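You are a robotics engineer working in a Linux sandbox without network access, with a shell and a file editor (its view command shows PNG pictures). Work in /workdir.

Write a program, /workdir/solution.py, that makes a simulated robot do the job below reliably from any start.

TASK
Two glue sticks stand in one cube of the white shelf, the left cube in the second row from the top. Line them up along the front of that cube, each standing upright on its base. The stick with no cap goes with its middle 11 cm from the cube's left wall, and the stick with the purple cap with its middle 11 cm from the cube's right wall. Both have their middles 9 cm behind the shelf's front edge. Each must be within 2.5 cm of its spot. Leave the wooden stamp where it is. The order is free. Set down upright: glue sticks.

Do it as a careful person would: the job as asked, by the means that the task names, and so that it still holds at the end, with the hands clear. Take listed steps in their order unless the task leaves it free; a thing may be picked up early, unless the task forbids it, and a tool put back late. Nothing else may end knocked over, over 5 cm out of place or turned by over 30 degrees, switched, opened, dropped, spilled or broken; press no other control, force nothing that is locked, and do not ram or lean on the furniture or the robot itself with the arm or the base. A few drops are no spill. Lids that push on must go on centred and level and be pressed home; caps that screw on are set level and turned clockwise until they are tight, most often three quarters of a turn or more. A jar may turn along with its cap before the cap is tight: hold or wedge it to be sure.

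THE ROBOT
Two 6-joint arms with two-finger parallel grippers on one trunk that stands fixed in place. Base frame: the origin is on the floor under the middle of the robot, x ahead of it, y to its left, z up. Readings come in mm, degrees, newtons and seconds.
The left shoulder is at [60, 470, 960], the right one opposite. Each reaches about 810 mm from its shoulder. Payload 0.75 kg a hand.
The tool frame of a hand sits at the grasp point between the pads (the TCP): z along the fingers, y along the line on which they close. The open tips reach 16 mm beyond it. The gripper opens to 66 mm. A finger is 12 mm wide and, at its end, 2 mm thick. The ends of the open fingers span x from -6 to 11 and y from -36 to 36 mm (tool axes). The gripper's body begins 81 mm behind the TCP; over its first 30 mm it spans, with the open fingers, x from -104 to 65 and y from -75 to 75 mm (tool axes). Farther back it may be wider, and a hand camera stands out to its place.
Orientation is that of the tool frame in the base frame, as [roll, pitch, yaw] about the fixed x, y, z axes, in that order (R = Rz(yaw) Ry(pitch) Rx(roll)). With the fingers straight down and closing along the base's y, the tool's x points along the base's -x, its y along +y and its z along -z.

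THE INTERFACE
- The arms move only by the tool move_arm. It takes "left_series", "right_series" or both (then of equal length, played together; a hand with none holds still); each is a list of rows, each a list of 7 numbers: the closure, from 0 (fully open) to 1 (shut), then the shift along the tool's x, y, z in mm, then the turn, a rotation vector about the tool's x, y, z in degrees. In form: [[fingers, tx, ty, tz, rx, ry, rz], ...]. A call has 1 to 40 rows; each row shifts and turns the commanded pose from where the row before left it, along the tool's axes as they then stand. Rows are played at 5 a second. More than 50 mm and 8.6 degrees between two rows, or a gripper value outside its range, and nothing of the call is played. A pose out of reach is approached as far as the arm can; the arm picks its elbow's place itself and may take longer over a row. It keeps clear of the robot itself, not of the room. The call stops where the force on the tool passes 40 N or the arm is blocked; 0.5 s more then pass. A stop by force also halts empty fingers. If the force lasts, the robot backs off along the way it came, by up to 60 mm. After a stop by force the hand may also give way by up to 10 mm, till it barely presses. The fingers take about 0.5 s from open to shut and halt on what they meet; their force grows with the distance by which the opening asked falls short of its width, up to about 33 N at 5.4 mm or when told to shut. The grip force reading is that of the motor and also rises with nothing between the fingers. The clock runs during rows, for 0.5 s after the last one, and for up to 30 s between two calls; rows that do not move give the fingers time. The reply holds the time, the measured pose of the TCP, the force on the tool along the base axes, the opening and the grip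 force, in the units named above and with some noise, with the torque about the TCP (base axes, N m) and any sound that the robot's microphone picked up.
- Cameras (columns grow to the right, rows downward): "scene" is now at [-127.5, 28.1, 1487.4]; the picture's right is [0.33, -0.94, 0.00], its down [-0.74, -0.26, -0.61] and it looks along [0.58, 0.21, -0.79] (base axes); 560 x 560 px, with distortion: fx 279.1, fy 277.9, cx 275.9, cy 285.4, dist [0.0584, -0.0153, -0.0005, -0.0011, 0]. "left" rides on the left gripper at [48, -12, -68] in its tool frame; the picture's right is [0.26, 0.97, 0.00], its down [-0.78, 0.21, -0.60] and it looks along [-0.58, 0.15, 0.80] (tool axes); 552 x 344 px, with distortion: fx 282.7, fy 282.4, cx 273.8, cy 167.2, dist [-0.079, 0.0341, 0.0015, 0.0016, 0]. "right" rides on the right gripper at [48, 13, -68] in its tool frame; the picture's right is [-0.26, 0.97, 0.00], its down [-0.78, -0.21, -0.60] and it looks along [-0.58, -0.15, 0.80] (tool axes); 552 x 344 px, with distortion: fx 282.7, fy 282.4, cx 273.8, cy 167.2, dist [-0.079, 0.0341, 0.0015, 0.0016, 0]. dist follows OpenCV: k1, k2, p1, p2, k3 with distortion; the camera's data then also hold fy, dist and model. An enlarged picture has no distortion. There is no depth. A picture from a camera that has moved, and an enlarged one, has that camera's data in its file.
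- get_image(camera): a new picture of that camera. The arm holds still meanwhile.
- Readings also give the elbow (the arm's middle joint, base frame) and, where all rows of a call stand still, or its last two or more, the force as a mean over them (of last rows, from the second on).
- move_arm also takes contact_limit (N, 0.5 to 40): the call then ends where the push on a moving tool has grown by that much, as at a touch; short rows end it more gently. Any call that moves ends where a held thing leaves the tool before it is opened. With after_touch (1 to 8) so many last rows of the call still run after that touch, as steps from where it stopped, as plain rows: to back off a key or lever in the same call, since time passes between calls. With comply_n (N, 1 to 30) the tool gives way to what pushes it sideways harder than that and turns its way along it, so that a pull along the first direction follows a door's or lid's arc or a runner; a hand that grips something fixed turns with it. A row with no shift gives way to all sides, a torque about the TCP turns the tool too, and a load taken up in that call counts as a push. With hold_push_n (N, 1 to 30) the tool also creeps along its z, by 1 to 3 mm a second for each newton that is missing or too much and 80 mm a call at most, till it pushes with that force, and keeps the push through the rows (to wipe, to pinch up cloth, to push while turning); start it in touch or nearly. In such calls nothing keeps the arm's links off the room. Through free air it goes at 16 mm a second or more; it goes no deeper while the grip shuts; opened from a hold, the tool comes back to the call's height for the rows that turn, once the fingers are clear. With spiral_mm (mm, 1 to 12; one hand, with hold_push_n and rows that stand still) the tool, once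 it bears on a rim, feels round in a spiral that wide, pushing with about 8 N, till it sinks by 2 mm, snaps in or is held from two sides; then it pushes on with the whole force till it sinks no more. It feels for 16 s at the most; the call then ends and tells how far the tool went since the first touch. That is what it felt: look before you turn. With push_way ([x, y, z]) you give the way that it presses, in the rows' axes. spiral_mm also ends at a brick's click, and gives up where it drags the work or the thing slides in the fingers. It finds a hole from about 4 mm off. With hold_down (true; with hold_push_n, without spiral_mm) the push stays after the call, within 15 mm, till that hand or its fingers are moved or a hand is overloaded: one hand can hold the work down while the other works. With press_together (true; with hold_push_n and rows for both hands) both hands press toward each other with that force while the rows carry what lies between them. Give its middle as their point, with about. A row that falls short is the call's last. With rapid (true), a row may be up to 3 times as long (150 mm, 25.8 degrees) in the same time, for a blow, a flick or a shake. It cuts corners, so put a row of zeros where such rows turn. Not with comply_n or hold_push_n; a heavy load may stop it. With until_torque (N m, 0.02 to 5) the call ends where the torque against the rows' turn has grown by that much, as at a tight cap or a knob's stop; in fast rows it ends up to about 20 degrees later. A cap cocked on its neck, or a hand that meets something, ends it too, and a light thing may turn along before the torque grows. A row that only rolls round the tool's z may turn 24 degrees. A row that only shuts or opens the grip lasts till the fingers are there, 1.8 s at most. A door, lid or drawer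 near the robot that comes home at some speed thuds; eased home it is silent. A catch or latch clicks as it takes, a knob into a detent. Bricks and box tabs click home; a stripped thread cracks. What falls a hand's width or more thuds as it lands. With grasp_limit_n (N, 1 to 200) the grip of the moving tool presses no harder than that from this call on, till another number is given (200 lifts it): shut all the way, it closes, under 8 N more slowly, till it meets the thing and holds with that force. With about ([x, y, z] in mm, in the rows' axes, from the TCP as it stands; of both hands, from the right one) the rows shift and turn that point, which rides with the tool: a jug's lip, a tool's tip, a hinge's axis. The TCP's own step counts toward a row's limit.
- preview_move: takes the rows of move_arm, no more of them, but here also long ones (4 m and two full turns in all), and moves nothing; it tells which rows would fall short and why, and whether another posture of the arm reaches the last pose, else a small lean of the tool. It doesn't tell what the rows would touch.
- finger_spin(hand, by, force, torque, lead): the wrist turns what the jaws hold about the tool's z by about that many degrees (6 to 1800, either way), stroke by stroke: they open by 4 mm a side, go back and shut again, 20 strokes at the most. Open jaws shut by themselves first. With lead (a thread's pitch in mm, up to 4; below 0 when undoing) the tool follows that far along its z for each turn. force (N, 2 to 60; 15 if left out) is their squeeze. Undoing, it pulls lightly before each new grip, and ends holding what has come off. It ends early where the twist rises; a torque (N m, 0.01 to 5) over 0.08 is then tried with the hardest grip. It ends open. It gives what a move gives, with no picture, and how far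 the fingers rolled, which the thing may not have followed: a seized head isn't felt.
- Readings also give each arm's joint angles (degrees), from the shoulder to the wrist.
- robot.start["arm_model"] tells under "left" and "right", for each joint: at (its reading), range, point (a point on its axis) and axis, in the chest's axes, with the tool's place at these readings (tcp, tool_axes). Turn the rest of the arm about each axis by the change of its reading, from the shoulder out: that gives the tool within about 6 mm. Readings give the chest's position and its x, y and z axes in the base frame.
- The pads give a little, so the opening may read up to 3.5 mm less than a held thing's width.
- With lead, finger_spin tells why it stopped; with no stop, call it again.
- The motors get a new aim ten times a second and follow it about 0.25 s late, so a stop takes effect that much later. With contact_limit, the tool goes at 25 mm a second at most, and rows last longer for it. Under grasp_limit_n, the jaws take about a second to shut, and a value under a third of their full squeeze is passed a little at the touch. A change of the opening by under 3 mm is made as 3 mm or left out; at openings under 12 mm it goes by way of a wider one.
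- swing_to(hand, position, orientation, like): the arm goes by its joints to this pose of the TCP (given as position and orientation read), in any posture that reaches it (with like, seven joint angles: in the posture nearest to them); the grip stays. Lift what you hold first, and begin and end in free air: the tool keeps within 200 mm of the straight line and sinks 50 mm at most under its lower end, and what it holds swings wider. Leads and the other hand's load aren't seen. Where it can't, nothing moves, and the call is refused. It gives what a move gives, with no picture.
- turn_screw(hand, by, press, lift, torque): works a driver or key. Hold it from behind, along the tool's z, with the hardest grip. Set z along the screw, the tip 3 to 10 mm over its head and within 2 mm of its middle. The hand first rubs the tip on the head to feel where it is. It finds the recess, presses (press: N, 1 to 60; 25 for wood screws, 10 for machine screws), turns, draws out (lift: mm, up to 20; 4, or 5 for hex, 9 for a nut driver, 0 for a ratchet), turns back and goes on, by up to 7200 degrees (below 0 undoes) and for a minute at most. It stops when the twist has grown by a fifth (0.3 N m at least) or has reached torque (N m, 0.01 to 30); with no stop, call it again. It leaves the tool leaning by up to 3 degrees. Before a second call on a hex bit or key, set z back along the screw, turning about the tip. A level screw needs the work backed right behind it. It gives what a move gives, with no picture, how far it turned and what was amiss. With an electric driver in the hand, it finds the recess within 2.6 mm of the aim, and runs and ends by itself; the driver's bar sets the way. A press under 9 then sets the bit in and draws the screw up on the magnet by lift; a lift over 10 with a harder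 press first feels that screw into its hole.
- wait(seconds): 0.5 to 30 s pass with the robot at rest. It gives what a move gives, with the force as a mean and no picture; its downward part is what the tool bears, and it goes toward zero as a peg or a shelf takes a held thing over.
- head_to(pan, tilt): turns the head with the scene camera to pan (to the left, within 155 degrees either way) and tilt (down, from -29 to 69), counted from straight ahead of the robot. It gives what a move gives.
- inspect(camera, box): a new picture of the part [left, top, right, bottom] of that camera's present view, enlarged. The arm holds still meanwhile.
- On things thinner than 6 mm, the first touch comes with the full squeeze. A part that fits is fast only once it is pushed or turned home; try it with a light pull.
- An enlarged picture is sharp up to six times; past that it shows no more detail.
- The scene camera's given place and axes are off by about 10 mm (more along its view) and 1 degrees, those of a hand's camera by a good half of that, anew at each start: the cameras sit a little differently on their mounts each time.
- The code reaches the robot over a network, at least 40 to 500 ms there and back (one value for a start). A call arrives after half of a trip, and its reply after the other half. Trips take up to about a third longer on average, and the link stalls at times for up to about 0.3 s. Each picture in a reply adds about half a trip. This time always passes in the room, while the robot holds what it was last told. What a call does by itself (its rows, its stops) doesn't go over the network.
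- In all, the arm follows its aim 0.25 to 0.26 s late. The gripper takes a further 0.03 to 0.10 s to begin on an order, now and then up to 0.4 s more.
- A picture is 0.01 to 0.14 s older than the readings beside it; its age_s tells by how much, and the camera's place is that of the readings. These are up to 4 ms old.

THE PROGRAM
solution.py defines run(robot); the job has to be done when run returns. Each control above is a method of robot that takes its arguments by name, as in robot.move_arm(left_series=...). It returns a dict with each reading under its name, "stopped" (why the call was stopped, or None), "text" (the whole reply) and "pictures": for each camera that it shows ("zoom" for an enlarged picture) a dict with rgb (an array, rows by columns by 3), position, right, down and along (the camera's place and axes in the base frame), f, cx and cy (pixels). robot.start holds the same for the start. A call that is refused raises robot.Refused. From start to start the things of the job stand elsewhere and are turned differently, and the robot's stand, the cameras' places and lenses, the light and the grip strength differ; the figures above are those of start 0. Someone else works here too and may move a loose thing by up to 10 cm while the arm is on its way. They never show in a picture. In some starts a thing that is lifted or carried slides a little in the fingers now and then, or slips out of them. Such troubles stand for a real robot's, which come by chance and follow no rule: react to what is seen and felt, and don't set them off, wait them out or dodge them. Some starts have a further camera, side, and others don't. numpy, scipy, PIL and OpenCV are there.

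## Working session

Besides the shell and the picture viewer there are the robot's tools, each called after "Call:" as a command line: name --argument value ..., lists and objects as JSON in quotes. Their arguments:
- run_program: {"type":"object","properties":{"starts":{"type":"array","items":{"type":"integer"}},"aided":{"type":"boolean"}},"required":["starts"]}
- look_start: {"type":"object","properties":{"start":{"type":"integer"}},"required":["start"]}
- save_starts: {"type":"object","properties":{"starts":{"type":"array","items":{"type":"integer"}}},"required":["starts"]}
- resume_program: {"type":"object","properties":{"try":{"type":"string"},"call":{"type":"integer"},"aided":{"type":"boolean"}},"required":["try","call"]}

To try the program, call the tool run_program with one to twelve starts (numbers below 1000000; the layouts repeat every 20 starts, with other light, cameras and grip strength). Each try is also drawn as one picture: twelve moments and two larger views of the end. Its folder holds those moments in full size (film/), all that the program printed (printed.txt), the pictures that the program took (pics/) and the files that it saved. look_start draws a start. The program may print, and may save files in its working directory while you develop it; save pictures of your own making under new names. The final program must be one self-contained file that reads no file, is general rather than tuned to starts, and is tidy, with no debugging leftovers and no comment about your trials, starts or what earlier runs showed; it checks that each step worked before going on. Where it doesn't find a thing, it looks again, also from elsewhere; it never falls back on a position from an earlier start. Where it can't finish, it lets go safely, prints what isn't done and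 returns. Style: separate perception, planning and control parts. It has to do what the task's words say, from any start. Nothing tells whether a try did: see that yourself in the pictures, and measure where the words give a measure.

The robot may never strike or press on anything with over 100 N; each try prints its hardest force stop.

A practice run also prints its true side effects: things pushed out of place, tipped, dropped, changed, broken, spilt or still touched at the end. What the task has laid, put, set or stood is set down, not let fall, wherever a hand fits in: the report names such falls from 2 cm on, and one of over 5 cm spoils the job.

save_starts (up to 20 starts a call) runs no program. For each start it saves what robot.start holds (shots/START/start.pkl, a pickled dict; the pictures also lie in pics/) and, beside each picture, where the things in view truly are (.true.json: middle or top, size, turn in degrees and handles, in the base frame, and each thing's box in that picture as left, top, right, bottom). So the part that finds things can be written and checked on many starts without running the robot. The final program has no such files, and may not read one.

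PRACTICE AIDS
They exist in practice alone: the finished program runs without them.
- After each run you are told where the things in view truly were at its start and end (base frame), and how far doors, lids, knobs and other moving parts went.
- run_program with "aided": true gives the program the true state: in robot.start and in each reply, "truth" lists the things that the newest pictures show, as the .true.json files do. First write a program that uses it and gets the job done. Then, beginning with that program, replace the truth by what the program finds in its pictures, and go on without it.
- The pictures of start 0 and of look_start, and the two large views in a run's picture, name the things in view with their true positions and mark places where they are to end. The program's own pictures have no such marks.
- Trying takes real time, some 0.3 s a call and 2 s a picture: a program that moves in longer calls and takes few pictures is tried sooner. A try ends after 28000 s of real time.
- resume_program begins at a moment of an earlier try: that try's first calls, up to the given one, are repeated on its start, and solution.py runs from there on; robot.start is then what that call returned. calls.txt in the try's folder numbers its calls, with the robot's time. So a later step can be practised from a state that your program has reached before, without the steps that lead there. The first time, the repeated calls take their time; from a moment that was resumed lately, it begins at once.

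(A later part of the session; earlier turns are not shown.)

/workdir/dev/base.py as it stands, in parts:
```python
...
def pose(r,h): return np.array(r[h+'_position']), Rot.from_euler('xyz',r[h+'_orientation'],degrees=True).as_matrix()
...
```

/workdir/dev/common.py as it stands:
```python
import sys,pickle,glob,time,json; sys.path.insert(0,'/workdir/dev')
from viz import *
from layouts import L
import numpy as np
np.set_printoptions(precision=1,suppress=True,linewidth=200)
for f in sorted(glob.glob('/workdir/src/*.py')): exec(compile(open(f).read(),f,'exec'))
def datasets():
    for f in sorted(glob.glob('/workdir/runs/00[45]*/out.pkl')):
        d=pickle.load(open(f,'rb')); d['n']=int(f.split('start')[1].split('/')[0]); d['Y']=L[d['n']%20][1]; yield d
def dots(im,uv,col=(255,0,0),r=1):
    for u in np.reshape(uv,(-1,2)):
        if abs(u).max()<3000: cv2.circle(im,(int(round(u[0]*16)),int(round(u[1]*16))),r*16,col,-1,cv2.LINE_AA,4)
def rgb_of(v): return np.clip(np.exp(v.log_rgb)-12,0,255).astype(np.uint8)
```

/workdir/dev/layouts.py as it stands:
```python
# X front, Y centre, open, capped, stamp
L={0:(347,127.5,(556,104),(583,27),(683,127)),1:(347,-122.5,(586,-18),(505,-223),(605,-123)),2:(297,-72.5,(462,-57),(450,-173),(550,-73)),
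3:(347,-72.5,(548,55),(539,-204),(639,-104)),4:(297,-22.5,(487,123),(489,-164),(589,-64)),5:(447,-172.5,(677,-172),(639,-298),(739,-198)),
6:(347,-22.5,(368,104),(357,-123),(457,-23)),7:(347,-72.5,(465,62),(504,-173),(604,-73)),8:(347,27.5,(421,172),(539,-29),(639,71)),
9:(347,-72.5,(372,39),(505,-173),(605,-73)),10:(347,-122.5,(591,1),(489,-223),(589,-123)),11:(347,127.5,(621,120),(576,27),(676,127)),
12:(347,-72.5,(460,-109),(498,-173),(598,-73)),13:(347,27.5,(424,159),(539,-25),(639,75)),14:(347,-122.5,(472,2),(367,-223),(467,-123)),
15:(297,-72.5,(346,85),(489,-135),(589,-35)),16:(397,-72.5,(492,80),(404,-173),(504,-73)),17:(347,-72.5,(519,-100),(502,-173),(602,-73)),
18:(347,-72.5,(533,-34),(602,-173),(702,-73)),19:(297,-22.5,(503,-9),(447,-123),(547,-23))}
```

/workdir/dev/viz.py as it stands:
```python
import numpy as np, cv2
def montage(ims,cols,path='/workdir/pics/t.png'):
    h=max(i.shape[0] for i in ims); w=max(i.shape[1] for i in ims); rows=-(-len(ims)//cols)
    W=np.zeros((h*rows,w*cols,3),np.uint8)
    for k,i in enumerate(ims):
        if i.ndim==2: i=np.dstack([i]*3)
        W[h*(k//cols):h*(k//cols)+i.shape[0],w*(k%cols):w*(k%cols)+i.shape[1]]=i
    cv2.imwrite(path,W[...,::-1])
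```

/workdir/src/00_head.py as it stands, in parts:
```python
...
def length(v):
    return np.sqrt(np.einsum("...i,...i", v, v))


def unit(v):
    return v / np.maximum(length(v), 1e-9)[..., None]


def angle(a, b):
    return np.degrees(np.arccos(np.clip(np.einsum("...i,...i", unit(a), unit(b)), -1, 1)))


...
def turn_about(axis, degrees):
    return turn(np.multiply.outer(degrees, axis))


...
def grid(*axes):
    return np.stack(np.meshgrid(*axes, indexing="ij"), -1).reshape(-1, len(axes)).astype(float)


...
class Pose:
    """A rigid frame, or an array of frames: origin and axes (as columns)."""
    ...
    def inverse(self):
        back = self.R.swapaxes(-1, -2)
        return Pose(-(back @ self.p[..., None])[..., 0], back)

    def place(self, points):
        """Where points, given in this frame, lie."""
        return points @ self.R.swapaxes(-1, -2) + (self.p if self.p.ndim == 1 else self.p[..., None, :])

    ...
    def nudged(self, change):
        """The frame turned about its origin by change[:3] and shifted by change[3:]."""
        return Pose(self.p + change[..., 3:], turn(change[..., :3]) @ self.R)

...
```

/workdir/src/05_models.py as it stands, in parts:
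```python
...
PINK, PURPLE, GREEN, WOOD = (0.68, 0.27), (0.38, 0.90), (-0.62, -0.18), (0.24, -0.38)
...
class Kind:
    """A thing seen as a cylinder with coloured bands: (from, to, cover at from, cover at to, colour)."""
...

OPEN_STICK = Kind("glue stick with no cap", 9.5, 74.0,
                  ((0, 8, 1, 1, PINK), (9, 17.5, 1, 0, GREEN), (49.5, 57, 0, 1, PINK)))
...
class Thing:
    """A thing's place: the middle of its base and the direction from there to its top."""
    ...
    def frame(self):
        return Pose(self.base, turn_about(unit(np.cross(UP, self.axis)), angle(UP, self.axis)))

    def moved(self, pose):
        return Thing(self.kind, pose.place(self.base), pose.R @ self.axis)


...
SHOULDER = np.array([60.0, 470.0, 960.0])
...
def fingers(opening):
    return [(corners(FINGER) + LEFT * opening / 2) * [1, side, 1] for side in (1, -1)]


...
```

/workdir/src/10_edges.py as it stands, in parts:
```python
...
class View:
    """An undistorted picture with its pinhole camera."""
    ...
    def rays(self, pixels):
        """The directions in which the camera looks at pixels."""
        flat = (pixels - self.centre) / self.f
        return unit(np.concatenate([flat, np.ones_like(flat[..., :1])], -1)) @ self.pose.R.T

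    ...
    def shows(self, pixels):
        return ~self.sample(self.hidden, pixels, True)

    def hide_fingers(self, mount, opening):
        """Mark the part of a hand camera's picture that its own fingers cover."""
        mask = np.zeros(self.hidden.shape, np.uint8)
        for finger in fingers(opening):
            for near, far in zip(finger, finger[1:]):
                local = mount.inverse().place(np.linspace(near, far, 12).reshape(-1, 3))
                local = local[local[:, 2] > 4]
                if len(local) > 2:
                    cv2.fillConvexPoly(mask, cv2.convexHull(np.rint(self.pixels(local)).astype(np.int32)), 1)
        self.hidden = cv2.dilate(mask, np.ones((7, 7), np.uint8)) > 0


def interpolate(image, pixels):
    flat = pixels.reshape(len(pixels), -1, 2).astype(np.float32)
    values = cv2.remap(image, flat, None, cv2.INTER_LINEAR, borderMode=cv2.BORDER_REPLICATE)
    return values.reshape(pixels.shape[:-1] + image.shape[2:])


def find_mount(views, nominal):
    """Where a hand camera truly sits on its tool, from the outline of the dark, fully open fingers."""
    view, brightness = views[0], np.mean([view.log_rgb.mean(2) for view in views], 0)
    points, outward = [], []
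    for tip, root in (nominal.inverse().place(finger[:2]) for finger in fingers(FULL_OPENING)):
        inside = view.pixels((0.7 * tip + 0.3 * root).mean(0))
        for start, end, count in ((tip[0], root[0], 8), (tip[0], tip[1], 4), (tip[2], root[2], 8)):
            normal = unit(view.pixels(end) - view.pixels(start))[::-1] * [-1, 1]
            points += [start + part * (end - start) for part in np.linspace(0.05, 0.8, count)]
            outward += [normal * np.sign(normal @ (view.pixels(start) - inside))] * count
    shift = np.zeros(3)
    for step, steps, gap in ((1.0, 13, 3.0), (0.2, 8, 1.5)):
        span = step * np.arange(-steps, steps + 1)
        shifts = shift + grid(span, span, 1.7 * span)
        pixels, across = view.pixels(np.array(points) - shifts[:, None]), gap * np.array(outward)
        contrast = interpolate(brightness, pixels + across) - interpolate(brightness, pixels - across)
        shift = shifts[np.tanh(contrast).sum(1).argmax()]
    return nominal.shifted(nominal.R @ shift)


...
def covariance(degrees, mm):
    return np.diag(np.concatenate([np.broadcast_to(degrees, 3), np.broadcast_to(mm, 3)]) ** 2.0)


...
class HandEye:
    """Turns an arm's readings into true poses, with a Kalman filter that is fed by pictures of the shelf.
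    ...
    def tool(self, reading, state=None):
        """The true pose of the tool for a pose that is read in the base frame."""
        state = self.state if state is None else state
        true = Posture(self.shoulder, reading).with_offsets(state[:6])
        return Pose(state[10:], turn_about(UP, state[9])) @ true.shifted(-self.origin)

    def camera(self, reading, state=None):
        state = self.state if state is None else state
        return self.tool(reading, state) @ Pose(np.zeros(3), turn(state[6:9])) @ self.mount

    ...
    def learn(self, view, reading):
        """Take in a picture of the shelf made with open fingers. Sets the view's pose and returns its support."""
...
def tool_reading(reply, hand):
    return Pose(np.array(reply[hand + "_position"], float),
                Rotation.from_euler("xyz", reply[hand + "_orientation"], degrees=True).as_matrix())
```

```bash
cd /workdir && sed -i 's/((1.0, 13, 3.0), (0.2, 8, 1.5))/((1.2, 14, 3.0), (0.5, 8, 2.0), (0.15, 6, 1.5))/' src/10_edges.py && cat > src/20_things.py <<'E'
# ======================================================================================================================
# Perception: the sticks and the stamp
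# ======================================================================================================================

# Light and shade tint white between warm and cold; this mix of the colours plays that direction down.
SHADE_PROOF = np.array([[1.0, 0.6], [0.35, -0.6]]).T


def appearance(thing, eye, rays, blur):
    """How much of each ray a thing covers, and in what colour it shows there. The blur is in mm."""
    kind, offset = thing.kind, eye - thing.base
    level, slopes = offset @ thing.axis, rays @ thing.axis
    across, flat = offset - level * thing.axis, np.maximum(1 - slopes ** 2, 1e-6)
    nearest = -(rays @ across) / flat
    miss = np.sqrt(np.maximum(across @ across - nearest ** 2 * flat, 0))
    half = np.sqrt(np.maximum(kind.radius ** 2 - miss ** 2, 0) / flat)
    enters, leaves = level + (nearest - half) * slopes, level + (nearest + half) * slopes
    cover = (expit((kind.radius - miss) / blur) * expit(np.maximum(enters, leaves) / blur)
             * expit((kind.height - np.minimum(enters, leaves)) / blur))
    colour = np.zeros((len(rays), 2))
    for low, high, at_low, at_high, tint in kind.bands:
        share = np.interp(enters, (low, high), (at_low, at_high))
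        if low > 0:
            share *= expit((enters - low) / blur)
        if high < kind.height:
            share *= expit((high - enters) / blur)
        colour += np.outer(cover * share, tint)
    return cover, colour


class Patch:
    """The part of a view around a place, to compare things with."""

    def __init__(self, view, middle, radius, samples):
        self.eye = view.pose.p
        local = view.pose.inverse().place(middle)
        scale = view.f * length(local) / max(local[2], 30.0) ** 2
        step = max(1, round(2 * radius * scale / samples))
        span = np.arange(-radius * scale, radius * scale, step)
        pixels = np.rint(view.pixels(local) + grid(span, span))
        self.shown, self.rays = view.shows(pixels), view.rays(pixels)
        self.colour = interpolate(cv2.GaussianBlur(view.colour, (0, 0), 0.4 * step), pixels) @ SHADE_PROOF
        self.blur = np.hypot(0.7, 0.25 * step) / scale

    def trim(self, thing, margin):
        """Keep only the rays that pass near a thing."""
        hull = Kind("", thing.kind.radius + margin, thing.kind.height + 2 * margin, ())
        near = appearance(Thing(hull, thing.base - margin * thing.axis, thing.axis), self.eye, self.rays, 1.0)[0] > 0.5
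        self.shown, self.rays, self.colour = self.shown[near], self.rays[near], self.colour[near]
        return self

    def compare(self, thing):
        """How like the thing the patch is (up to 1), the part of its colours that is in sight, and the misfits."""
        model = appearance(thing, self.eye, self.rays, self.blur)[1] @ SHADE_PROOF
        in_sight = (model[self.shown] ** 2).sum() / ((model ** 2).sum() + 1e-9)
        model, seen = (part - part.sum(0) / max(len(part), 1) for part in (model[self.shown], self.colour[self.shown]))
        gain = np.clip((model * seen).sum() / ((model ** 2).sum() + 1e-9), 0.45, 2.0)
        misfits = (seen - gain * model).ravel()
        return 1 - (misfits @ misfits + 1e-9) / ((seen ** 2).sum() + 1e-9), in_sight, misfits


@dataclass
class Sighting:
    thing: Thing
    likeness: float
    in_sight: float

    @property
    def sure(self):
        return self.likeness > 0.4 and self.in_sight > 0.5


def fit_thing(view, guess, degrees, mm):
    """The pose in which a thing best explains a view, given the doubts about a guess along each axis."""
    doubts = np.sqrt(np.diag(covariance(degrees, mm)))
    free = np.diag(doubts)[doubts > 0]
    centred = guess.moved(Pose(-guess.middle, np.eye(3)))

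    def posed(x):
        return centred.moved(Pose(guess.middle, np.eye(3)).nudged(x @ free))

    x = np.zeros(len(free))
    for margin, samples in ((20, 30), (8, 90)):
        patch = Patch(view, posed(x).middle, 45 + margin, samples).trim(posed(x), margin)
        x = least_squares(lambda x: np.append(patch.compare(posed(x))[2] / 0.4, x), x, max_nfev=15).x
    return Sighting(posed(x), *patch.compare(posed(x))[:2])


def blob_rays(view, colour):
    """The rays through the middles of the picture's blobs of a colour."""
    target, seen = np.array(colour) @ SHADE_PROOF, view.colour @ SHADE_PROOF
    mask = (seen @ target > 0.4 * target @ target) & (angle(seen, target) < 28) & ~view.hidden
    _, _, stats, middles = cv2.connectedComponentsWithStats(mask.astype(np.uint8))
    areas = stats[1:, cv2.CC_STAT_AREA]
    return view.rays(middles[1:][np.argsort(-areas)[:np.sum(areas >= 8)]])


def on_floor(point):
    return -15 < point[0] < CUBE_DEPTH + 5 and abs(point[1]) < CUBE_WIDTH / 2 + 8


def find_thing(view, kind, mm=(10, 10, 0)):
    """The best sighting of a thing that stands, or of a stick that lies, on the cube's floor; None if there is none."""
    _, band_top, _, _, colour = kind.bands[0]
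    axes = [UP] + ([] if kind is STAMP else list(turn_about(UP, np.arange(0, 360, 10)) @ AHEAD))
    guesses = []
    for ray in blob_rays(view, colour):
        def resting(axis):
            level = band_top / 2 if axis is UP else kind.radius
            facing = -0.8 * kind.radius * unit(ray - (ray @ axis) * axis)
            seen = view.pose.p + ray * (level + facing[2] - view.pose.p[2]) / min(ray[2], -1e-3)
            return Thing(kind, seen - facing - axis * band_top / 2, axis)

        if on_floor(resting(UP).base) and len(guesses) < 5:
            patch = Patch(view, resting(UP).base, 90, 50)
            guesses.append(max(map(resting, axes), key=lambda thing: patch.compare(thing)[0]))
    sightings = [fit_thing(view, guess, (0, 0, 0 if guess.upright else 10), mm) for guess in guesses]
    return max((sighting for sighting in sightings if sighting.sure and on_floor(sighting.thing.middle)),
               key=lambda sighting: sighting.likeness, default=None)


E
cat > /tmp/a.py <<'E'
exec(open('/workdir/dev/common.py').read())
Sighting.sure=property(lambda s: True)
K={'open':OPEN_STICK,'capped':CAPPED_STICK,'stamp':STAMP}
for d in datasets():
    eye=None; origin=np.array([d['X'],d['Y'],743.])
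    t=time.time()
    for name,h,r,p in d['out']:
        if name=='farzoom' or r[h+'_width']<65: continue
        v=View(p); rd=tool_reading(r,h)
        if eye is None: eye=HandEye(SHOULDER*[1,SIDES[h],1],origin+[5,-6,0],rd.inverse()@v.pose)
        s=eye.learn(v,rd); line=f"{d['n']} {name:5} sup{s:4.0f}"
        for k,kind in K.items():
            f=find_thing(v,kind)
            line+=f" | {k[0]} "+(f"{(f.thing.base+origin-d['truth'][k])[:2]} {f.likeness:.2f} {f.in_sight:.1f}{'' if f.thing.upright else ' LY'}" if f else '-')
        print(line)
print(time.time()-t)
E
python3 /tmp/a.py
```

```text
20 far   sup  67 | o - | c - | s [18.8  4.3] 0.57 1.0
20 mid1  sup  61 | o - | c - | s [16.1 -2.5] 0.71 1.0
20 mid2  sup  51 | o [1.9 0.8] 0.64 1.0 | c - | s [24.7 16.7] -0.84 1.0
20 near  sup  51 | o [3.  0.3] 0.69 1.0 | c - | s [16.5  5.7] 0.39 1.0
21 far   sup  78 | o [2.3 0.8] 0.71 1.0 | c [1.3 0.1] 0.93 1.0 | s [ 7.7 -0.6] 0.77 1.0
21 mid1  sup  60 | o [2.8 1.6] 0.78 1.0 | c [1.5 0.2] 0.93 1.0 | s [7.5 2.5] 0.79 1.0
21 mid2  sup  61 | o [ 2.1 -0.1] 0.75 1.0 | c [ 1.4 -0.9] 0.93 1.0 | s [ 6.2 -2.2] 0.78 1.0
21 near  sup  46 | o [ 3.2 -0.2] 0.80 1.0 | c [ 1.  -1.4] 0.92 1.0 | s [ 8.1 -2. ] 0.75 1.0
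27 far   sup  87 | o [1.9 0.2] 0.85 1.0 | c [ 1.4 -0.1] 0.93 1.0 | s [ 7.2 -0.5] 0.77 1.0
27 mid1  sup  64 | o [1.7 1.2] 0.86 1.0 | c [1.8 0.3] 0.94 1.0 | s [7.2 2.1] 0.78 1.0
27 mid2  sup  65 | o [ 1.5 -0.1] 0.86 0.9 | c [ 1.  -0.7] 0.94 1.0 | s [ 6.4 -2.6] 0.77 1.0
27 near  sup  55 | o [2.4 0.6] 0.98 0.2 | c [ 0.9 -0.9] 0.93 1.0 | s [ 8.5 -2.2] 0.73 1.0
22 far   sup  82 | o [2.6 0.8] 0.55 1.0 | c [116.2 -27.8] 0.13 1.0 LY | s [ 12.3 -10.1] 0.39 1.0
22 mid1  sup  71 | o [2.3 0.6] 0.72 1.0 | c [111.6  -5. ] 0.09 1.0 LY | s [9.3 3. ] 0.76 1.0
22 mid2  sup  56 | o [1.4 0.1] 0.65 1.0 | c [101.8 -48.4] 0.09 1.0 LY | s [ 17.9 -26.2] -0.80 1.0
22 near  sup  54 | o [1.8 0.5] 0.62 1.0 | c [ 2.6 -0.5] 0.91 1.0 | s [ 12.2 -12.6] 0.35 1.0
24 far   sup  73 | o [2.2 0.8] 0.75 1.0 | c - | s [ 8.7 -0.4] 0.70 1.0
24 mid1  sup  68 | o [1.8 1.5] 0.74 0.6 | c [2.2 0.2] 0.93 1.0 | s [9.8 1.5] 0.70 1.0
24 mid2  sup  53 | o [ 2.6 -0.3] 0.87 0.8 | c [-0.2  0.1] 0.92 1.0 | s [ 6.1 -2.1] 0.71 1.0
24 near  sup  50 | o - | c [ 0.8 -0.7] 0.92 1.0 | s [ 9.7 -2.4] 0.71 1.0
25 far   sup 101 | o [ 1.9 -0.7] 0.60 1.0 | c [117.6 -29.8] 0.07 1.0 LY | s [12.4 -3. ] 0.57 1.0
25 mid1  sup  62 | o [2.1 0.4] 0.80 1.0 | c [119.7 -12. ] 0.05 1.0 LY | s [10.5  1.1] 0.64 1.0
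25 mid2  sup  57 | o [ 3.2 -1.4] 0.63 1.0 | c - | s [ 11.6 -13.3] 0.33 1.0
25 near  sup  45 | o [2.3 0.5] 0.72 1.0 | c [ 2.  -0.6] 0.92 1.0 | s [12.3 -3.5] 0.49 1.0
26 far   sup  76 | o - | c [ 0.3 -0.4] 0.94 1.0 | s [ 6.1 -1.2] 0.77 1.0
26 mid1  sup  55 | o [1.  0.7] 0.87 0.8 | c [ 0.8 -0.3] 0.93 1.0 | s [5.8 1.7] 0.77 1.0
26 mid2  sup  56 | o [  45.5 -275.8] 0.26 1.0 LY | c [ 0.7 -1.1] 0.93 1.0 | s [ 5.  -2.1] 0.71 1.0
26 near  sup  45 | o [ 3.6 -0.6] 0.45 0.5 | c [-0.3 -0.8] 0.92 0.9 | s [ 6.5 -1.6] 0.70 1.0
30 far   sup  89 | o [2.3 0.6] 0.73 0.9 | c [107.5 -27.3] 0.09 1.0 LY | s [ 7.7 -0.2] 0.77 1.0
30 mid1  sup  59 | o [3.4 1.1] 0.73 1.0 | c [ 1.7 -0.2] 0.93 1.0 | s [7. 2.] 0.78 1.0
30 mid2  sup  63 | o - | c [ 2.3 -2.6] 0.92 1.0 | s [ 9.2 -3.2] 0.79 1.0
30 near  sup  56 | o - | c [ 1.6 -1.7] 0.92 1.0 | s [ 8.5 -2. ] 0.76 1.0
32 far   sup  83 | o [0.9 0.7] 0.75 1.0 | c [113.2 -26.3] 0.11 1.0 LY | s [ 6.1 -0.2] 0.78 1.0
32 mid1  sup  60 | o [1.1 0.7] 0.50 1.0 | c [1.2 0.3] 0.92 1.0 | s [12.1  5.6] 0.56 1.0
32 mid2  sup  61 | o [ 1.6 -1.4] 0.74 1.0 | c [ 99.9 -49.2] 0.07 1.0 LY | s [ 7.2 -3.6] 0.77 1.0
32 near  sup  58 | o [ 1.  -1.4] 0.74 1.0 | c [ 0.8 -1.9] 0.91 1.0 | s [ 6.9 -2.6] 0.76 1.0
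35 far   sup  78 | o [1.6 0.8] 0.72 1.0 | c [1.1 0. ] 0.94 1.0 | s [7.7 0.4] 0.73 1.0
35 mid1  sup  59 | o [ 258.3 -217.1] 0.21 1.0 LY | c [1.6 0.2] 0.93 1.0 | s [7.  2.5] 0.77 1.0
35 mid2  sup  45 | o [ 0.8 -0. ] 0.72 1.0 | c [ 1.1 -1.2] 0.92 1.0 | s [ 6.5 -2.1] 0.75 1.0
35 near  sup  52 | o [ 0.8 -0.8] 0.74 0.9 | c [ 0.3 -1.4] 0.93 1.0 | s [ 7.8 -1.5] 0.71 1.0
36 far   sup  76 | o [1.1 0.1] 0.83 1.0 | c [ 0.6 -0.4] 0.94 1.0 | s [ 6.  -0.8] 0.76 1.0
36 mid1  sup  63 | o - | c [ 0.3 -0.1] 0.94 1.0 | s [5.5 2.3] 0.76 1.0
36 mid2  sup  60 | o [ 1.  -0.8] 0.81 1.0 | c [ 0.5 -1.4] 0.94 1.0 | s [ 3.8 -2.6] 0.72 1.0
36 near  sup  54 | o [0.1 0.8] 0.88 0.8 | c [-0.4 -1.1] 0.92 0.6 | s [ 4.2 -1. ] 0.70 1.0
39 far   sup  74 | o [2.2 0.4] 0.61 1.0 | c [108.  -27.3] 0.13 1.0 LY | s [ 9.8 -8.2] 0.28 1.0
39 mid1  sup  57 | o [2.5 0.1] 0.61 1.0 | c [ 1.8 -0.2] 0.93 1.0 | s [ 9.4 -1.5] 0.54 1.0
39 mid2  sup  49 | o [ 1.1 -0.8] 0.60 1.0 | c [ 0.7 -0.6] 0.93 1.0 | s [  7.3 -15.6] 0.05 1.0
39 near  sup  46 | o [ 1.5 -0.6] 0.71 1.0 | c [ 1.1 -1.3] 0.93 1.0 | s [  8.9 -12. ] 0.21 1.0
1.1260488033294678
```

```bash
cd /workdir && cat >> dev/common.py <<'E'
K={'open':OPEN_STICK,'capped':CAPPED_STICK,'stamp':STAMP}
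def posed_views():
    for d in datasets():
        eye=None; origin=np.array([d['X'],d['Y'],743.])
        for name,h,r,p in d['out']:
            if name=='farzoom' or r[h+'_width']<65: continue
            v=View(p); rd=tool_reading(r,h)
            if eye is None: eye=HandEye(SHOULDER*[1,SIDES[h],1],origin+[5,-6,0],rd.inverse()@v.pose)
            eye.learn(v,rd)
            yield d['n'],name,v,{k:Thing(K[k],(np.array(d['truth'][k])-origin)*[1,1,0],UP) for k in K}
E
cat > /tmp/a.py <<'E'
exec(open('/workdir/dev/common.py').read())
np.set_printoptions(precision=2)
ims=[]
for n,name,v,T in posed_views():
    if name not in('mid1',): continue
    line=f'{n}'
    for k,hs in (('open',[4]),('capped',[4,70]),('stamp',[12])):
        t=T[k]
        for hh in hs:
            pt=t.base+UP*hh+unit((v.pose.p-t.base)*[1,1,0])*(9 if k!='stamp' else 16)
            px=v.pixels(v.pose.inverse().place(pt))
            line+=f" {k[0]}{hh} {interpolate(v.colour,px[None])[0]} {np.exp(interpolate(v.log_rgb,px[None])[0].mean())-12:.0f}"
        px=v.pixels(v.pose.inverse().place(t.middle))
        ims.append(cv2.resize(cv2.getRectSubPix(rgb_of(v),(60,80),tuple(px)),None,fx=3,fy=3,interpolation=cv2.INTER_NEAREST))
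    print(line)
montage(ims,9)
E
python3 /tmp/a.py
```

```text
20 o4 [0.28 0.08] 35 c4 [0.05 0.26] 36 c70 [0.26 0.6 ] 55 s12 [ 0.19 -0.29] 53
21 o4 [0.35 0.06] 43 c4 [0.19 0.42] 56 c70 [0.26 0.58] 88 s12 [ 0.21 -0.32] 76
27 o4 [0.42 0.2 ] 110 c4 [0.22 0.46] 42 c70 [0.26 0.55] 73 s12 [ 0.22 -0.33] 65
22 o4 [0.36 0.05] 103 c4 [0.14 0.3 ] 96 c70 [0.27 0.59] 124 s12 [ 0.21 -0.32] 85
24 o4 [0.32 0.12] 42 c4 [0.16 0.41] 94 c70 [0.24 0.59] 142 s12 [ 0.19 -0.35] 130
25 o4 [0.41 0.05] 69 c4 [0.16 0.36] 54 c70 [0.25 0.57] 82 s12 [ 0.21 -0.33] 57
26 o4 [0.46 0.25] 146 c4 [0.26 0.58] 148 c70 [0.26 0.63] 149 s12 [ 0.18 -0.32] 145
30 o4 [0.3  0.16] 62 c4 [0.17 0.39] 70 c70 [0.23 0.58] 116 s12 [ 0.21 -0.31] 97
32 o4 [0.43 0.15] 89 c4 [0.15 0.43] 70 c70 [0.25 0.63] 108 s12 [ 0.19 -0.28] 88
35 o4 [-0.06  0.11] 40 c4 [0.22 0.42] 70 c70 [0.26 0.58] 118 s12 [ 0.2  -0.35] 111
36 o4 [0.01 0.08] 42 c4 [0.24 0.61] 95 c70 [0.24 0.69] 105 s12 [ 0.18 -0.26] 95
39 o4 [0.44 0.08] 101 c4 [0.2  0.46] 81 c70 [0.25 0.6 ] 127 s12 [ 0.18 -0.28] 46
```

View /workdir/pics/t.png

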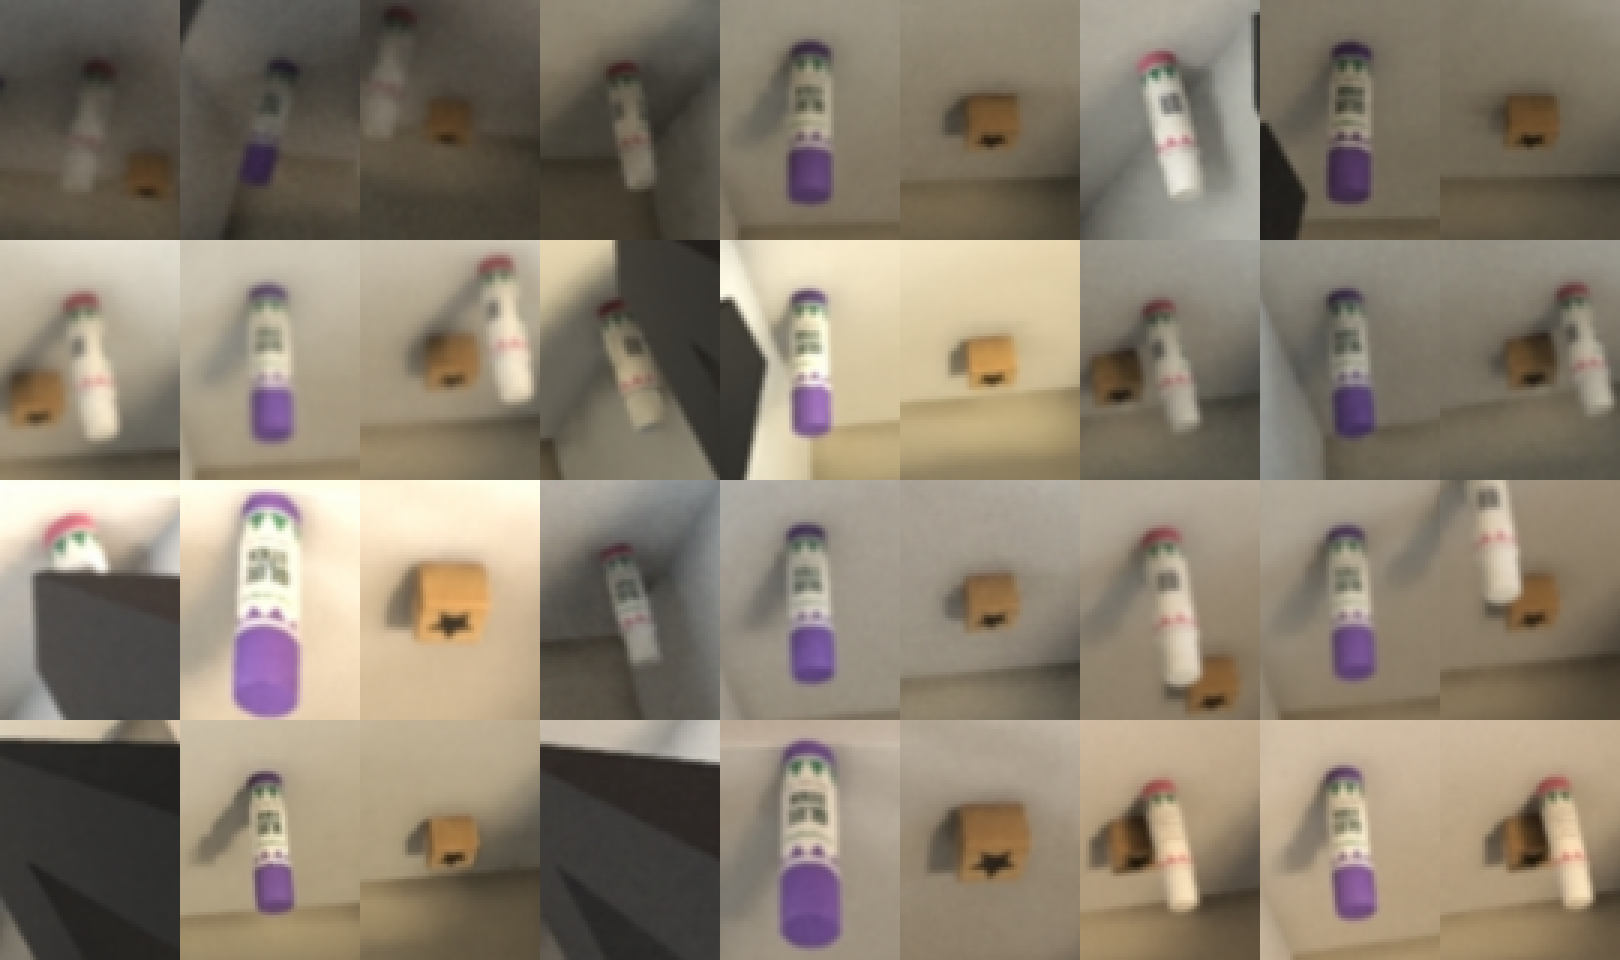

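```bash
cd /workdir && sed -i 's/^PINK, PURPLE, GREEN, WOOD = .*/PINK, PURPLE, GREEN, WOOD = (0.52, 0.2), (0.26, 0.6), (-0.5, -0.15), (0.2, -0.32)/' src/05_models.py && cat > /tmp/a.py <<'E'
exec(open('/workdir/dev/common.py').read())
np.set_printoptions(precision=2)
d=pickle.load(open('runs/006_start22/out.pkl','rb'))
origin=np.array([297,-72.5,743]); eye=None; ims=[]; prof={}
for i,(name,h,r,p) in enumerate(d['out']):
    v=View(p); rd=tool_reading(r,h)
    if eye is None:
        eye=HandEye(SHOULDER*[1,-1,1],origin,rd.inverse()@v.pose); print(eye.learn(v,rd),eye.state); continue
    v.pose=eye.camera(rd); tool=eye.tool(rd)
    if r['right_width']>30: v.hide_fingers(eye.mount,r['right_width'])
    base=np.array({'open':[462,-57,743],'capped':[450,-173,743]}[name])-origin
    if i>=9: base=tool.p-[0,0,40]
    if i>=12: base=np.array([395,-19,743])-origin
    t=time.time()
    s=fit_thing(v,Thing(K[name],base,UP),0,8); s2=fit_thing(v,s.thing,(8,8,0),8)
    loc=s2.thing.moved(tool.inverse())
    print(i,name,s.thing.base-base,round(s.likeness,2),'|',s2.thing.middle-s.thing.middle,np.degrees(s2.thing.axis[:2]),round(s2.likeness,2),'| inhand',loc.middle,np.degrees(loc.axis[1]).round(1),round(time.time()-t,2))
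    th=s.thing; tw=unit((v.pose.p-th.base)*[1,1,0]); sd=np.cross(UP,tw)
    S,A=np.meshgrid(np.arange(-5,85,0.2),np.radians(np.arange(-65,65,1.2)),indexing='ij')
    P=th.base+S[...,None]*UP+9.5*(np.cos(A)[...,None]*tw+np.sin(A)[...,None]*sd)
    px=v.pixels(v.pose.inverse().place(P)); im=np.ascontiguousarray(interpolate(rgb_of(v),px))
    for k in range(0,81,10): cv2.line(im,(0,(k+5)*5),(8,(k+5)*5),(255,255,0),1)
    ims.append(im); prof[i]=interpolate(v.colour,px)[:,16:-16].mean(1)
montage(ims,13)
for i in (3,6): print(i,[(s,*np.round(prof[i][(s+5)*5].astype(float),2).tolist()) for s in list(range(-2,22,2))+list(range(46,64,2))+[70,78,80,82]])
E
python3 /tmp/a.py
```

```text
44.08944785913374 [-0.38 -0.05 -0.02 -1.24  0.73  2.36  0.03 -0.08  0.08 -0.25  3.73 -1.65  0.04]
1 open [ 5.47 -3.39 -0.03] 0.78 | [ 3.28 -0.22 -1.22] [ 4.24 -0.38] 0.79 | inhand [-16.97   4.61  53.85] 0.7 0.07
2 open [ 4.63 -3.63  0.91] 0.82 | [ 2.68 -0.45 -0.81] [ 5.52 -1.13] 0.84 | inhand [7.01 2.04 6.94] -0.0 0.09
3 open [ 7.44 -2.24  1.53] 0.76 | [ 2.06  0.72 -0.84] [2.38 1.18] 0.76 | inhand [-49.73   8.35  31.57] -0.6 0.08
4 open [ 6.46 -3.33  1.5 ] 0.73 | [ 3.33  0.5  -1.9 ] [4.  0.4] 0.74 | inhand [-0.45  2.01  9.1 ] -0.6 0.1
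5 capped [-0.39 -3.41 -0.18] 0.9 | [-1.79  0.21  0.31] [-3.76  0.46] 0.91 | inhand [-21.69  -5.03  38.83] 0.9 0.08
6 capped [ 0.01 -3.86  0.35] 0.91 | [-0.27  0.07 -0.  ] [-1.04  0.13] 0.91 | inhand [ 7.91 -6.13  3.91] 1.5 0.09
7 open [ 4.89 -3.52  0.8 ] 0.83 | [ 2.37 -0.43 -0.64] [ 5.05 -1.13] 0.84 | inhand [6.43 2.52 4.12] -0.3 0.09
8 open [ 4.69 -5.91  1.29] 0.8 | [ 2.54 -0.72 -0.67] [ 5.3  -1.66] 0.83 | inhand [ 6.21 -0.68  3.2 ] -0.7 0.11
9 open [-5.15 -0.59 -2.87] 0.8 | [ 3.18 -0.19 -0.83] [ 6.6  -0.46] 0.83 | inhand [ 6.12 -0.78  3.38] -0.8 0.1
10 open [-4.72 -0.63 -3.02] 0.8 | [ 2.61 -0.24 -0.66] [ 5.57 -0.25] 0.82 | inhand [ 6.22 -0.85  3.22] -0.8 0.1
11 open [-4.46  0.12 -3.03] 0.79 | [ 2.37 -0.8  -0.57] [ 5.3  -2.04] 0.82 | inhand [ 6.21 -0.86  3.03] -0.9 0.1
12 open [ 4.87 -2.42  1.46] 0.78 | [ 1.69 -0.46 -0.24] [ 4.72 -1.26] 0.8 | inhand [ 1.85  0.84 -0.85] -0.3 0.09
13 open [ 6.42 -1.99  0.66] 0.75 | [ 2.27 -0.26 -0.69] [ 3.92 -0.59] 0.75 | inhand [-24.71   4.81  44.74] -0.9 0.07
3 [(-2, 0.03, 0.04), (0, 0.23, 0.09), (2, 0.49, 0.19), (4, 0.5, 0.19), (6, 0.48, 0.18), (8, 0.15, 0.06), (10, -0.19, -0.06), (12, -0.25, -0.08), (14, -0.16, -0.05), (16, -0.08, -0.03), (18, -0.02, -0.01), (20, -0.0, -0.01), (46, -0.0, -0.01), (48, -0.0, -0.02), (50, 0.01, -0.02), (52, 0.1, 0.02), (54, 0.27, 0.09), (56, 0.37, 0.12), (58, 0.01, 0.0), (60, -0.0, -0.01), (62, 0.0, -0.01), (70, 0.01, -0.02), (78, 0.03, -0.05), (80, 0.03, -0.05), (82, 0.03, -0.07)]
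6 [(-2, 0.07, 0.22), (0, 0.1, 0.28), (2, 0.22, 0.54), (4, 0.22, 0.55), (6, 0.22, 0.56), (8, 0.06, 0.17), (10, -0.35, -0.12), (12, -0.35, -0.11), (14, -0.23, -0.08), (16, -0.11, -0.05), (18, -0.01, -0.03), (20, 0.01, -0.02), (46, -0.09, -0.03), (48, -0.02, -0.01), (50, -0.0, 0.01), (52, 0.05, 0.16), (54, 0.12, 0.35), (56, 0.03, 0.17), (58, -0.01, 0.0), (60, 0.22, 0.54), (62, 0.24, 0.57), (70, 0.21, 0.53), (78, 0.17, 0.53), (80, 0.13, 0.41), (82, -0.0, -0.03)]
```

View /workdir/pics/t.png

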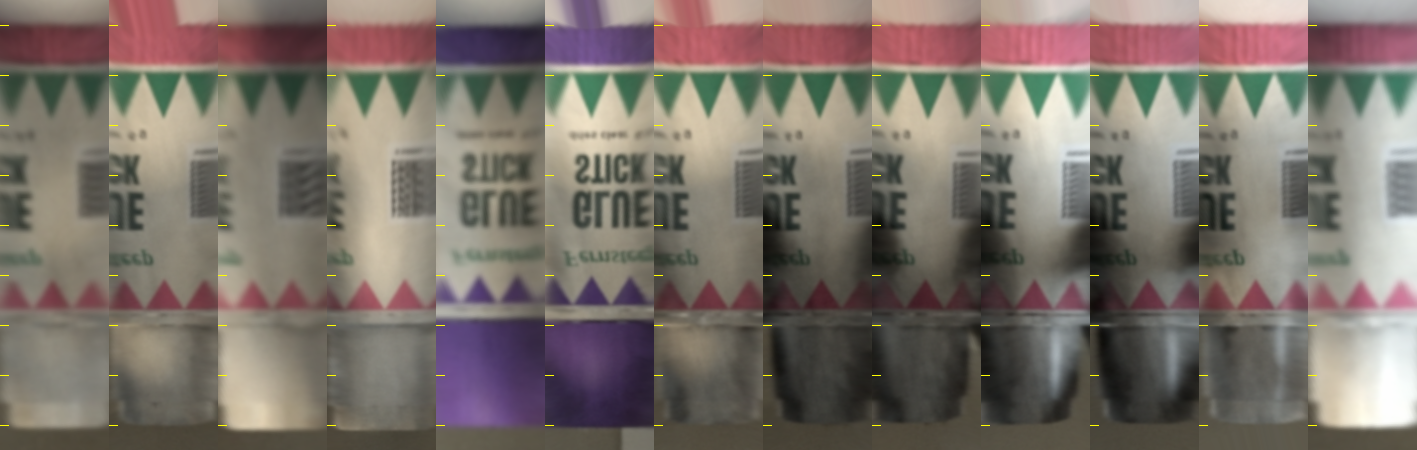

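```bash
cd /workdir && python3 - <<'E'
import re
s=open('src/05_models.py').read()
a=s.index('OPEN_STICK = '); b=s.index('@dataclass\nclass Thing')
s=s[:a]+'''def label(colour):
    return (0, 8, 1, 1, colour), (9.3, 18.5, 1, 0, GREEN), (49.8, 55.7, 0, 1, colour)


OPEN_STICK = Kind("glue stick with no cap", 9.5, 79.0, label(PINK))
CAPPED_STICK = Kind("glue stick with the purple cap", 9.5, 80.0, label(PURPLE) + ((59, 80, 1, 1, PURPLE),))
STAMP = Kind("wooden stamp", 19.0, 27.0, ((5, 27, 1, 0.9, WOOD),))


'''+s[b:]
open('src/05_models.py','w').write(s)
E
sed -i 's/^for i in (3,6).*//' /tmp/a.py; python3 /tmp/a.py
```

```text
44.08944785913374 [-0.38 -0.05 -0.02 -1.24  0.73  2.36  0.03 -0.08  0.08 -0.25  3.73 -1.65  0.04]
1 open [ 3.   -3.18  1.27] 0.79 | [ 1.21 -0.14 -0.42] [ 1.34 -0.23] 0.79 | inhand [-17.11   4.82  47.39] 0.7 0.1
2 open [ 3.01 -3.2   1.98] 0.84 | [ 1.38 -0.47 -0.4 ] [ 2.32 -0.63] 0.84 | inhand [6.19 2.4  2.07] 0.3 0.14
3 open [ 5.01 -2.9   2.9 ] 0.77 | [ 0.44  0.15 -0.18] [0.51 0.22] 0.76 | inhand [-48.18   8.32  25.56] -1.0 0.11
4 open [ 4.89 -3.66  3.06] 0.74 | [ 1.15  0.03 -0.61] [ 1.29 -0.16] 0.74 | inhand [0.18 2.41 2.56] -0.3 0.12
5 capped [-0.64 -3.38 -0.09] 0.92 | [-1.17  0.17  0.25] [-2.44  0.23] 0.92 | inhand [-21.96  -5.04  39.08] 0.7 0.11
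6 capped [-0.22 -3.77  0.5 ] 0.93 | [ 0.1  -0.03 -0.  ] [ 0.05 -0.12] 0.93 | inhand [ 7.71 -6.15  3.9 ] 1.3 0.11
7 open [ 3.35 -3.25  1.83] 0.84 | [ 1.44 -0.35 -0.38] [ 2.81 -0.79] 0.85 | inhand [ 5.46  2.82 -0.31] -0.0 0.12
8 open [ 3.22 -5.56  2.29] 0.82 | [ 1.64 -0.79 -0.41] [ 3.11 -1.57] 0.83 | inhand [ 5.19 -0.43 -1.14] -0.6 0.13
9 open [-6.48 -0.17 -1.88] 0.83 | [ 1.71 -0.07 -0.43] [3.15 0.09] 0.83 | inhand [ 5.35 -0.4  -1.37] -0.4 0.11
10 open [-6.16 -0.28 -2.02] 0.81 | [ 1.17  0.01 -0.28] [2.16 0.2 ] 0.82 | inhand [ 5.48 -0.41 -1.57] -0.5 0.12
11 open [-6.01  0.39 -2.03] 0.81 | [ 1.21 -0.65 -0.3 ] [ 2.23 -1.53] 0.82 | inhand [ 5.34 -0.48 -1.53] -0.5 0.11
12 open [ 3.32 -2.18  2.33] 0.8 | [ 0.89 -0.36 -0.12] [ 2.05 -0.79] 0.81 | inhand [ 0.97  1.12 -4.98] 0.1 0.12
13 open [ 3.96 -1.81  1.72] 0.75 | [ 0.77 -0.17 -0.22] [ 1.07 -0.38] 0.75 | inhand [-24.83   4.91  39.08] -0.8 0.09
```

```bash
cd /workdir && python3 - <<'E'
import json,glob
seen={}
for f in glob.glob('shots/*/pics/*.true.json')+glob.glob('shots/*/*.true.json'):
    d=json.load(open(f))
    for t in (d if isinstance(d,list) else d.get('things',d)):
        n=t.get('name','')
        if any(k in n for k in('glue','stick','cap','stamp','knob')):
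            pos=t.get('middle',t.get('top'))
            seen.setdefault((n,str(t.get('size')),pos[2]),0); seen[(n,str(t.get('size')),pos[2])]+=1
for k in sorted(seen): print(k,seen[k])
E
```

```text
Traceback (most recent call last):
  File "<stdin>", line 9, in <module>
TypeError: 'NoneType' object is not subscriptable
```

```bash
cd /workdir && python3 - <<'E'
import json,glob
seen={}
for f in glob.glob('shots/*/pics/*.true.json')+glob.glob('shots/*/*.true.json'):
    d=json.load(open(f))
    for t in (d if isinstance(d,list) else d.get('things',d)):
        n=t.get('name','')
        if any(k in n for k in('glue','stick','cap','stamp','knob')):
            seen.setdefault(n+str([v for k,v in t.items() if 'size' in k]),t)
for k in sorted(seen)[:14]: print(seen[k])
E
```

```text
{'name': 'glue cap', 'centre': [539.0, -204.0, 813.0], 'size': [20.0, 21.0, 21.0], 'yaw': -90.0, 'tilt': 0, 'foot_top_z': [802.0, 823.0]}
{'name': 'glue stick knob', 'centre': [539.0, -204.0, 747.0], 'handles': [[539.0, -204.0, 747.0]], 'moves': 'turns', 'axis': [0.0, 0.0, 1.0], 'pivot': [539.0, -204.0, 743.0], 'now': -0.0, 'shut_open': [0.0, 1800.0]}
{'name': 'glue stick', 'centre': [548.0, 55.0, 784.0], 'size': [19.0, 19.0, 66.0], 'yaw': -12.0, 'tilt': 0, 'foot_top_z': [751.0, 817.0], 'box': [334, 215, 341, 235]}
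{'name': 'glue', 'centre': [548.0, 55.0, 811.0], 'moves': 'slides', 'axis': [0.0, 0.0, 1.0], 'now': 8.0, 'shut_open': [0.0, 20.0]}
{'name': 'star stamp', 'centre': [602.0, -73.0, 756.0], 'size': [32.0, 32.0, 27.0], 'yaw': -90.0, 'tilt': 0, 'foot_top_z': [743.0, 770.0], 'box': [358, 227, 367, 238]}
```

```bash
cd /workdir && python3 - <<'E'
s=open('src/05_models.py').read()
s=s.replace('purple cap", 9.5,','purple cap", 10.0,')
open('src/05_models.py','w').write(s)
s=open('src/10_edges.py').read()
a=s.index('    def hide_fingers'); b=s.index('def interpolate')
s=s[:a]+'''    def hide(self, local):
        """Mark as hidden what lies behind the hull of points, given in the camera's own frame."""
        pixels = np.rint(self.pixels(local[local[:, 2] > 4])).astype(np.int32)
        if len(pixels) > 2:
            mask = cv2.fillConvexPoly(np.zeros(self.hidden.shape, np.uint8), cv2.convexHull(pixels), 1)
            self.hidden |= cv2.dilate(mask, np.ones((5, 5), np.uint8)) > 0

    def hide_fingers(self, mount, opening):
        for finger in fingers(opening):
            for near, far in zip(finger, finger[1:]):
                self.hide(mount.inverse().place(np.linspace(near, far, 12).reshape(-1, 3)))


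'''+s[b:]
open('src/10_edges.py','w').write(s)
s=open('src/05_models.py').read()
s=s.replace('''    def moved(self, pose):''','''    @property
    def hull(self):
        """Points on the thing's surface."""
        ring = turn_about(UP, np.arange(0, 360, 45)) @ AHEAD * self.kind.radius
        return self.frame.place(np.linspace(ring, ring + UP * self.kind.height, 4).reshape(-1, 3))

    def moved(self, pose):''')
open('src/05_models.py','w').write(s)
s=open('src/20_things.py').read()
s=s.replace('np.hypot(0.7, 0.25 * step)','np.hypot(0.85, 0.25 * step)')
a=s.index('def find_thing')
s=s[:a]+'''def resting_guesses(kind, eye, ray):
    """The ways in which a thing may stand, or a stick lie, on the floor with one of its plain bands on a ray."""
    lying = [] if kind is STAMP else list(turn_about(UP, np.arange(0, 360, 10)) @ AHEAD)
    for (low, high, *covers, _), axis in product(kind.bands, [UP] + lying):
        offset = axis * (low + high) / 2 - 0.8 * kind.radius * unit(ray - (ray @ axis) * axis)
        level = offset[2] + (0 if axis is UP else kind.radius)
        thing = Thing(kind, eye + ray * (level - eye[2]) / min(ray[2], -1e-3) - offset, axis)
        if min(covers) > 0 and on_floor(thing.middle):
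            yield thing


def find_thing(view, kind):
    """The best sure sighting of a thing on the cube's floor, or None."""
    sightings = []
    for ray in blob_rays(view, kind.bands[0][-1]):
        guesses = list(resting_guesses(kind, view.pose.p, ray))
        if guesses and len(sightings) < 4:
            patch = Patch(view, np.mean([guess.middle for guess in guesses], 0), 90, 40)
            guess = max(guesses, key=lambda thing: patch.compare(thing)[0])
            sightings.append(fit_thing(view, guess, (0, 0, 0 if guess.upright else 10), (10, 10, 0)))
    return max((sighting for sighting in sightings if sighting.sure and on_floor(sighting.thing.middle)),
               key=lambda sighting: sighting.likeness, default=None)


'''
s=s.replace("seen @ target > 0.4 * target","seen @ target > 0.38 * target").replace("areas >= 8","areas >= 5")
open('src/20_things.py','w').write(s)
E
cat > /tmp/b.py <<'E'
exec(open('/workdir/dev/common.py').read())
Sighting.sure=property(lambda s: True)
tt=0
for n,name,v,T in posed_views():
    line=f"{n} {name:4}"; t=time.time()
    for k,kind in K.items():
        f=find_thing(v,kind)
        if f and f.likeness>.4: v.hide(v.pose.inverse().place(f.thing.hull))
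        line+=f"|"+(f"{'%.0f %.0f'%tuple((f.thing.base-T[k].base)[:2])} {f.likeness:.2f}{'' if f.in_sight>.95 else ' v%.1f'%f.in_sight}{'' if f.thing.upright else ' LY'}" if f else '-')
    print(line); tt+=time.time()-t
print(tt/48)
E
python3 /tmp/b.py
```

```text
20 far |3 0 0.47|-|10 -0 0.79 v0.7
20 mid1|3 -0 0.64|3 -1 0.88|8 -2 0.81
20 mid2|2 1 0.66|-|17 7 0.05 v0.3
20 near|3 0 0.72|-286 125 -0.00 v0.7 LY|7 -1 0.79 v0.6
21 far |3 1 0.72|2 0 0.93|1 -0 0.90
21 mid1|3 1 0.80|2 0 0.93|1 1 0.90
21 mid2|2 -0 0.76|2 -1 0.93|-0 -1 0.90
21 near|3 -0 0.80|1 -2 0.93|1 -2 0.88
27 far |2 0 0.89|2 -0 0.93|0 -0 0.89
27 mid1|2 1 0.90|2 0 0.94|0 1 0.90
27 mid2|1 -0 0.90|1 -1 0.94|-0 -1 0.89
27 near|2 1 0.99 v0.3|1 -1 0.93|0 -2 0.86
22 far |3 1 0.55|2 0 0.90|4 2 0.89 v0.4
22 mid1|3 1 0.76|2 0 0.91|2 2 0.88
22 mid2|2 0 0.67|1 -0 0.90|11 -4 0.58 v0.2
22 near|2 1 0.65|3 -1 0.92|4 3 0.91 v0.5
24 far |2 1 0.78|1 1 0.93|-
24 mid1|3 1 0.78 v0.7|3 0 0.92|1 1 0.85
24 mid2|3 -0 0.87 v0.8|0 -0 0.92|-1 -0 0.88
24 near|-|1 -1 0.91|98 5 -1.15
25 far |2 -1 0.62|2 -0 0.92|3 1 0.82 v0.7
25 mid1|2 0 0.82|2 -0 0.92|2 0 0.78
25 mid2|3 -2 0.66|2 -2 0.92|4 -2 0.86 v0.5
25 near|2 1 0.74|2 -1 0.93|86 -41 -1.56
26 far |42 15 -0.26 v0.8 LY|1 -0 0.94|0 -1 0.88
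26 mid1|1 1 0.88 v0.8|1 -0 0.93|1 1 0.88
26 mid2|46 -276 0.25 LY|1 -1 0.94|0 -1 0.83
26 near|56 36 0.42 v0.8|0 -1 0.94 v0.9|1 -1 0.81
30 far |2 1 0.71 v0.9|1 -0 0.93|1 0 0.90
30 mid1|4 1 0.75|2 -0 0.93|1 1 0.90
30 mid2|6 -1 0.58 v0.3|2 -3 0.93|3 -2 0.90
30 near|-|2 -2 0.93|2 -2 0.88
32 far |1 0 0.77|1 -0 0.92|-1 -0 0.90
32 mid1|1 1 0.46|2 0 0.93|1 1 0.90 v0.7
32 mid2|2 -1 0.76|2 -2 0.92|2 -3 0.89
32 near|1 -1 0.77|1 -2 0.92|0 -2 0.88
35 far |2 1 0.76|1 -0 0.94|0 0 0.86
35 mid1|261 -215 0.27 LY|2 0 0.93|-0 1 0.88
35 mid2|1 -0 0.76|1 -1 0.92|-0 -1 0.88
35 near|1 -1 0.79|1 -1 0.93|88 -33 -1.13
36 far |1 0 0.86|1 -0 0.94|1 -0 0.88
36 mid1|-|1 -0 0.94|1 1 0.87
36 mid2|1 -1 0.85|1 -2 0.94|-0 -2 0.84
36 near|0 1 0.88 v0.8|0 -1 0.94 v0.6|-0 -1 0.82
39 far |2 0 0.61|1 0 0.92|1 0 0.88 v0.4
39 mid1|3 1 0.65|2 -0 0.93|1 1 0.89 v0.7
39 mid2|1 -0 0.63|1 -1 0.93|0 -1 0.89 v0.2
39 near|2 -1 0.74|1 -1 0.93|-1 -0 0.90 v0.4
0.3824220945437749
```

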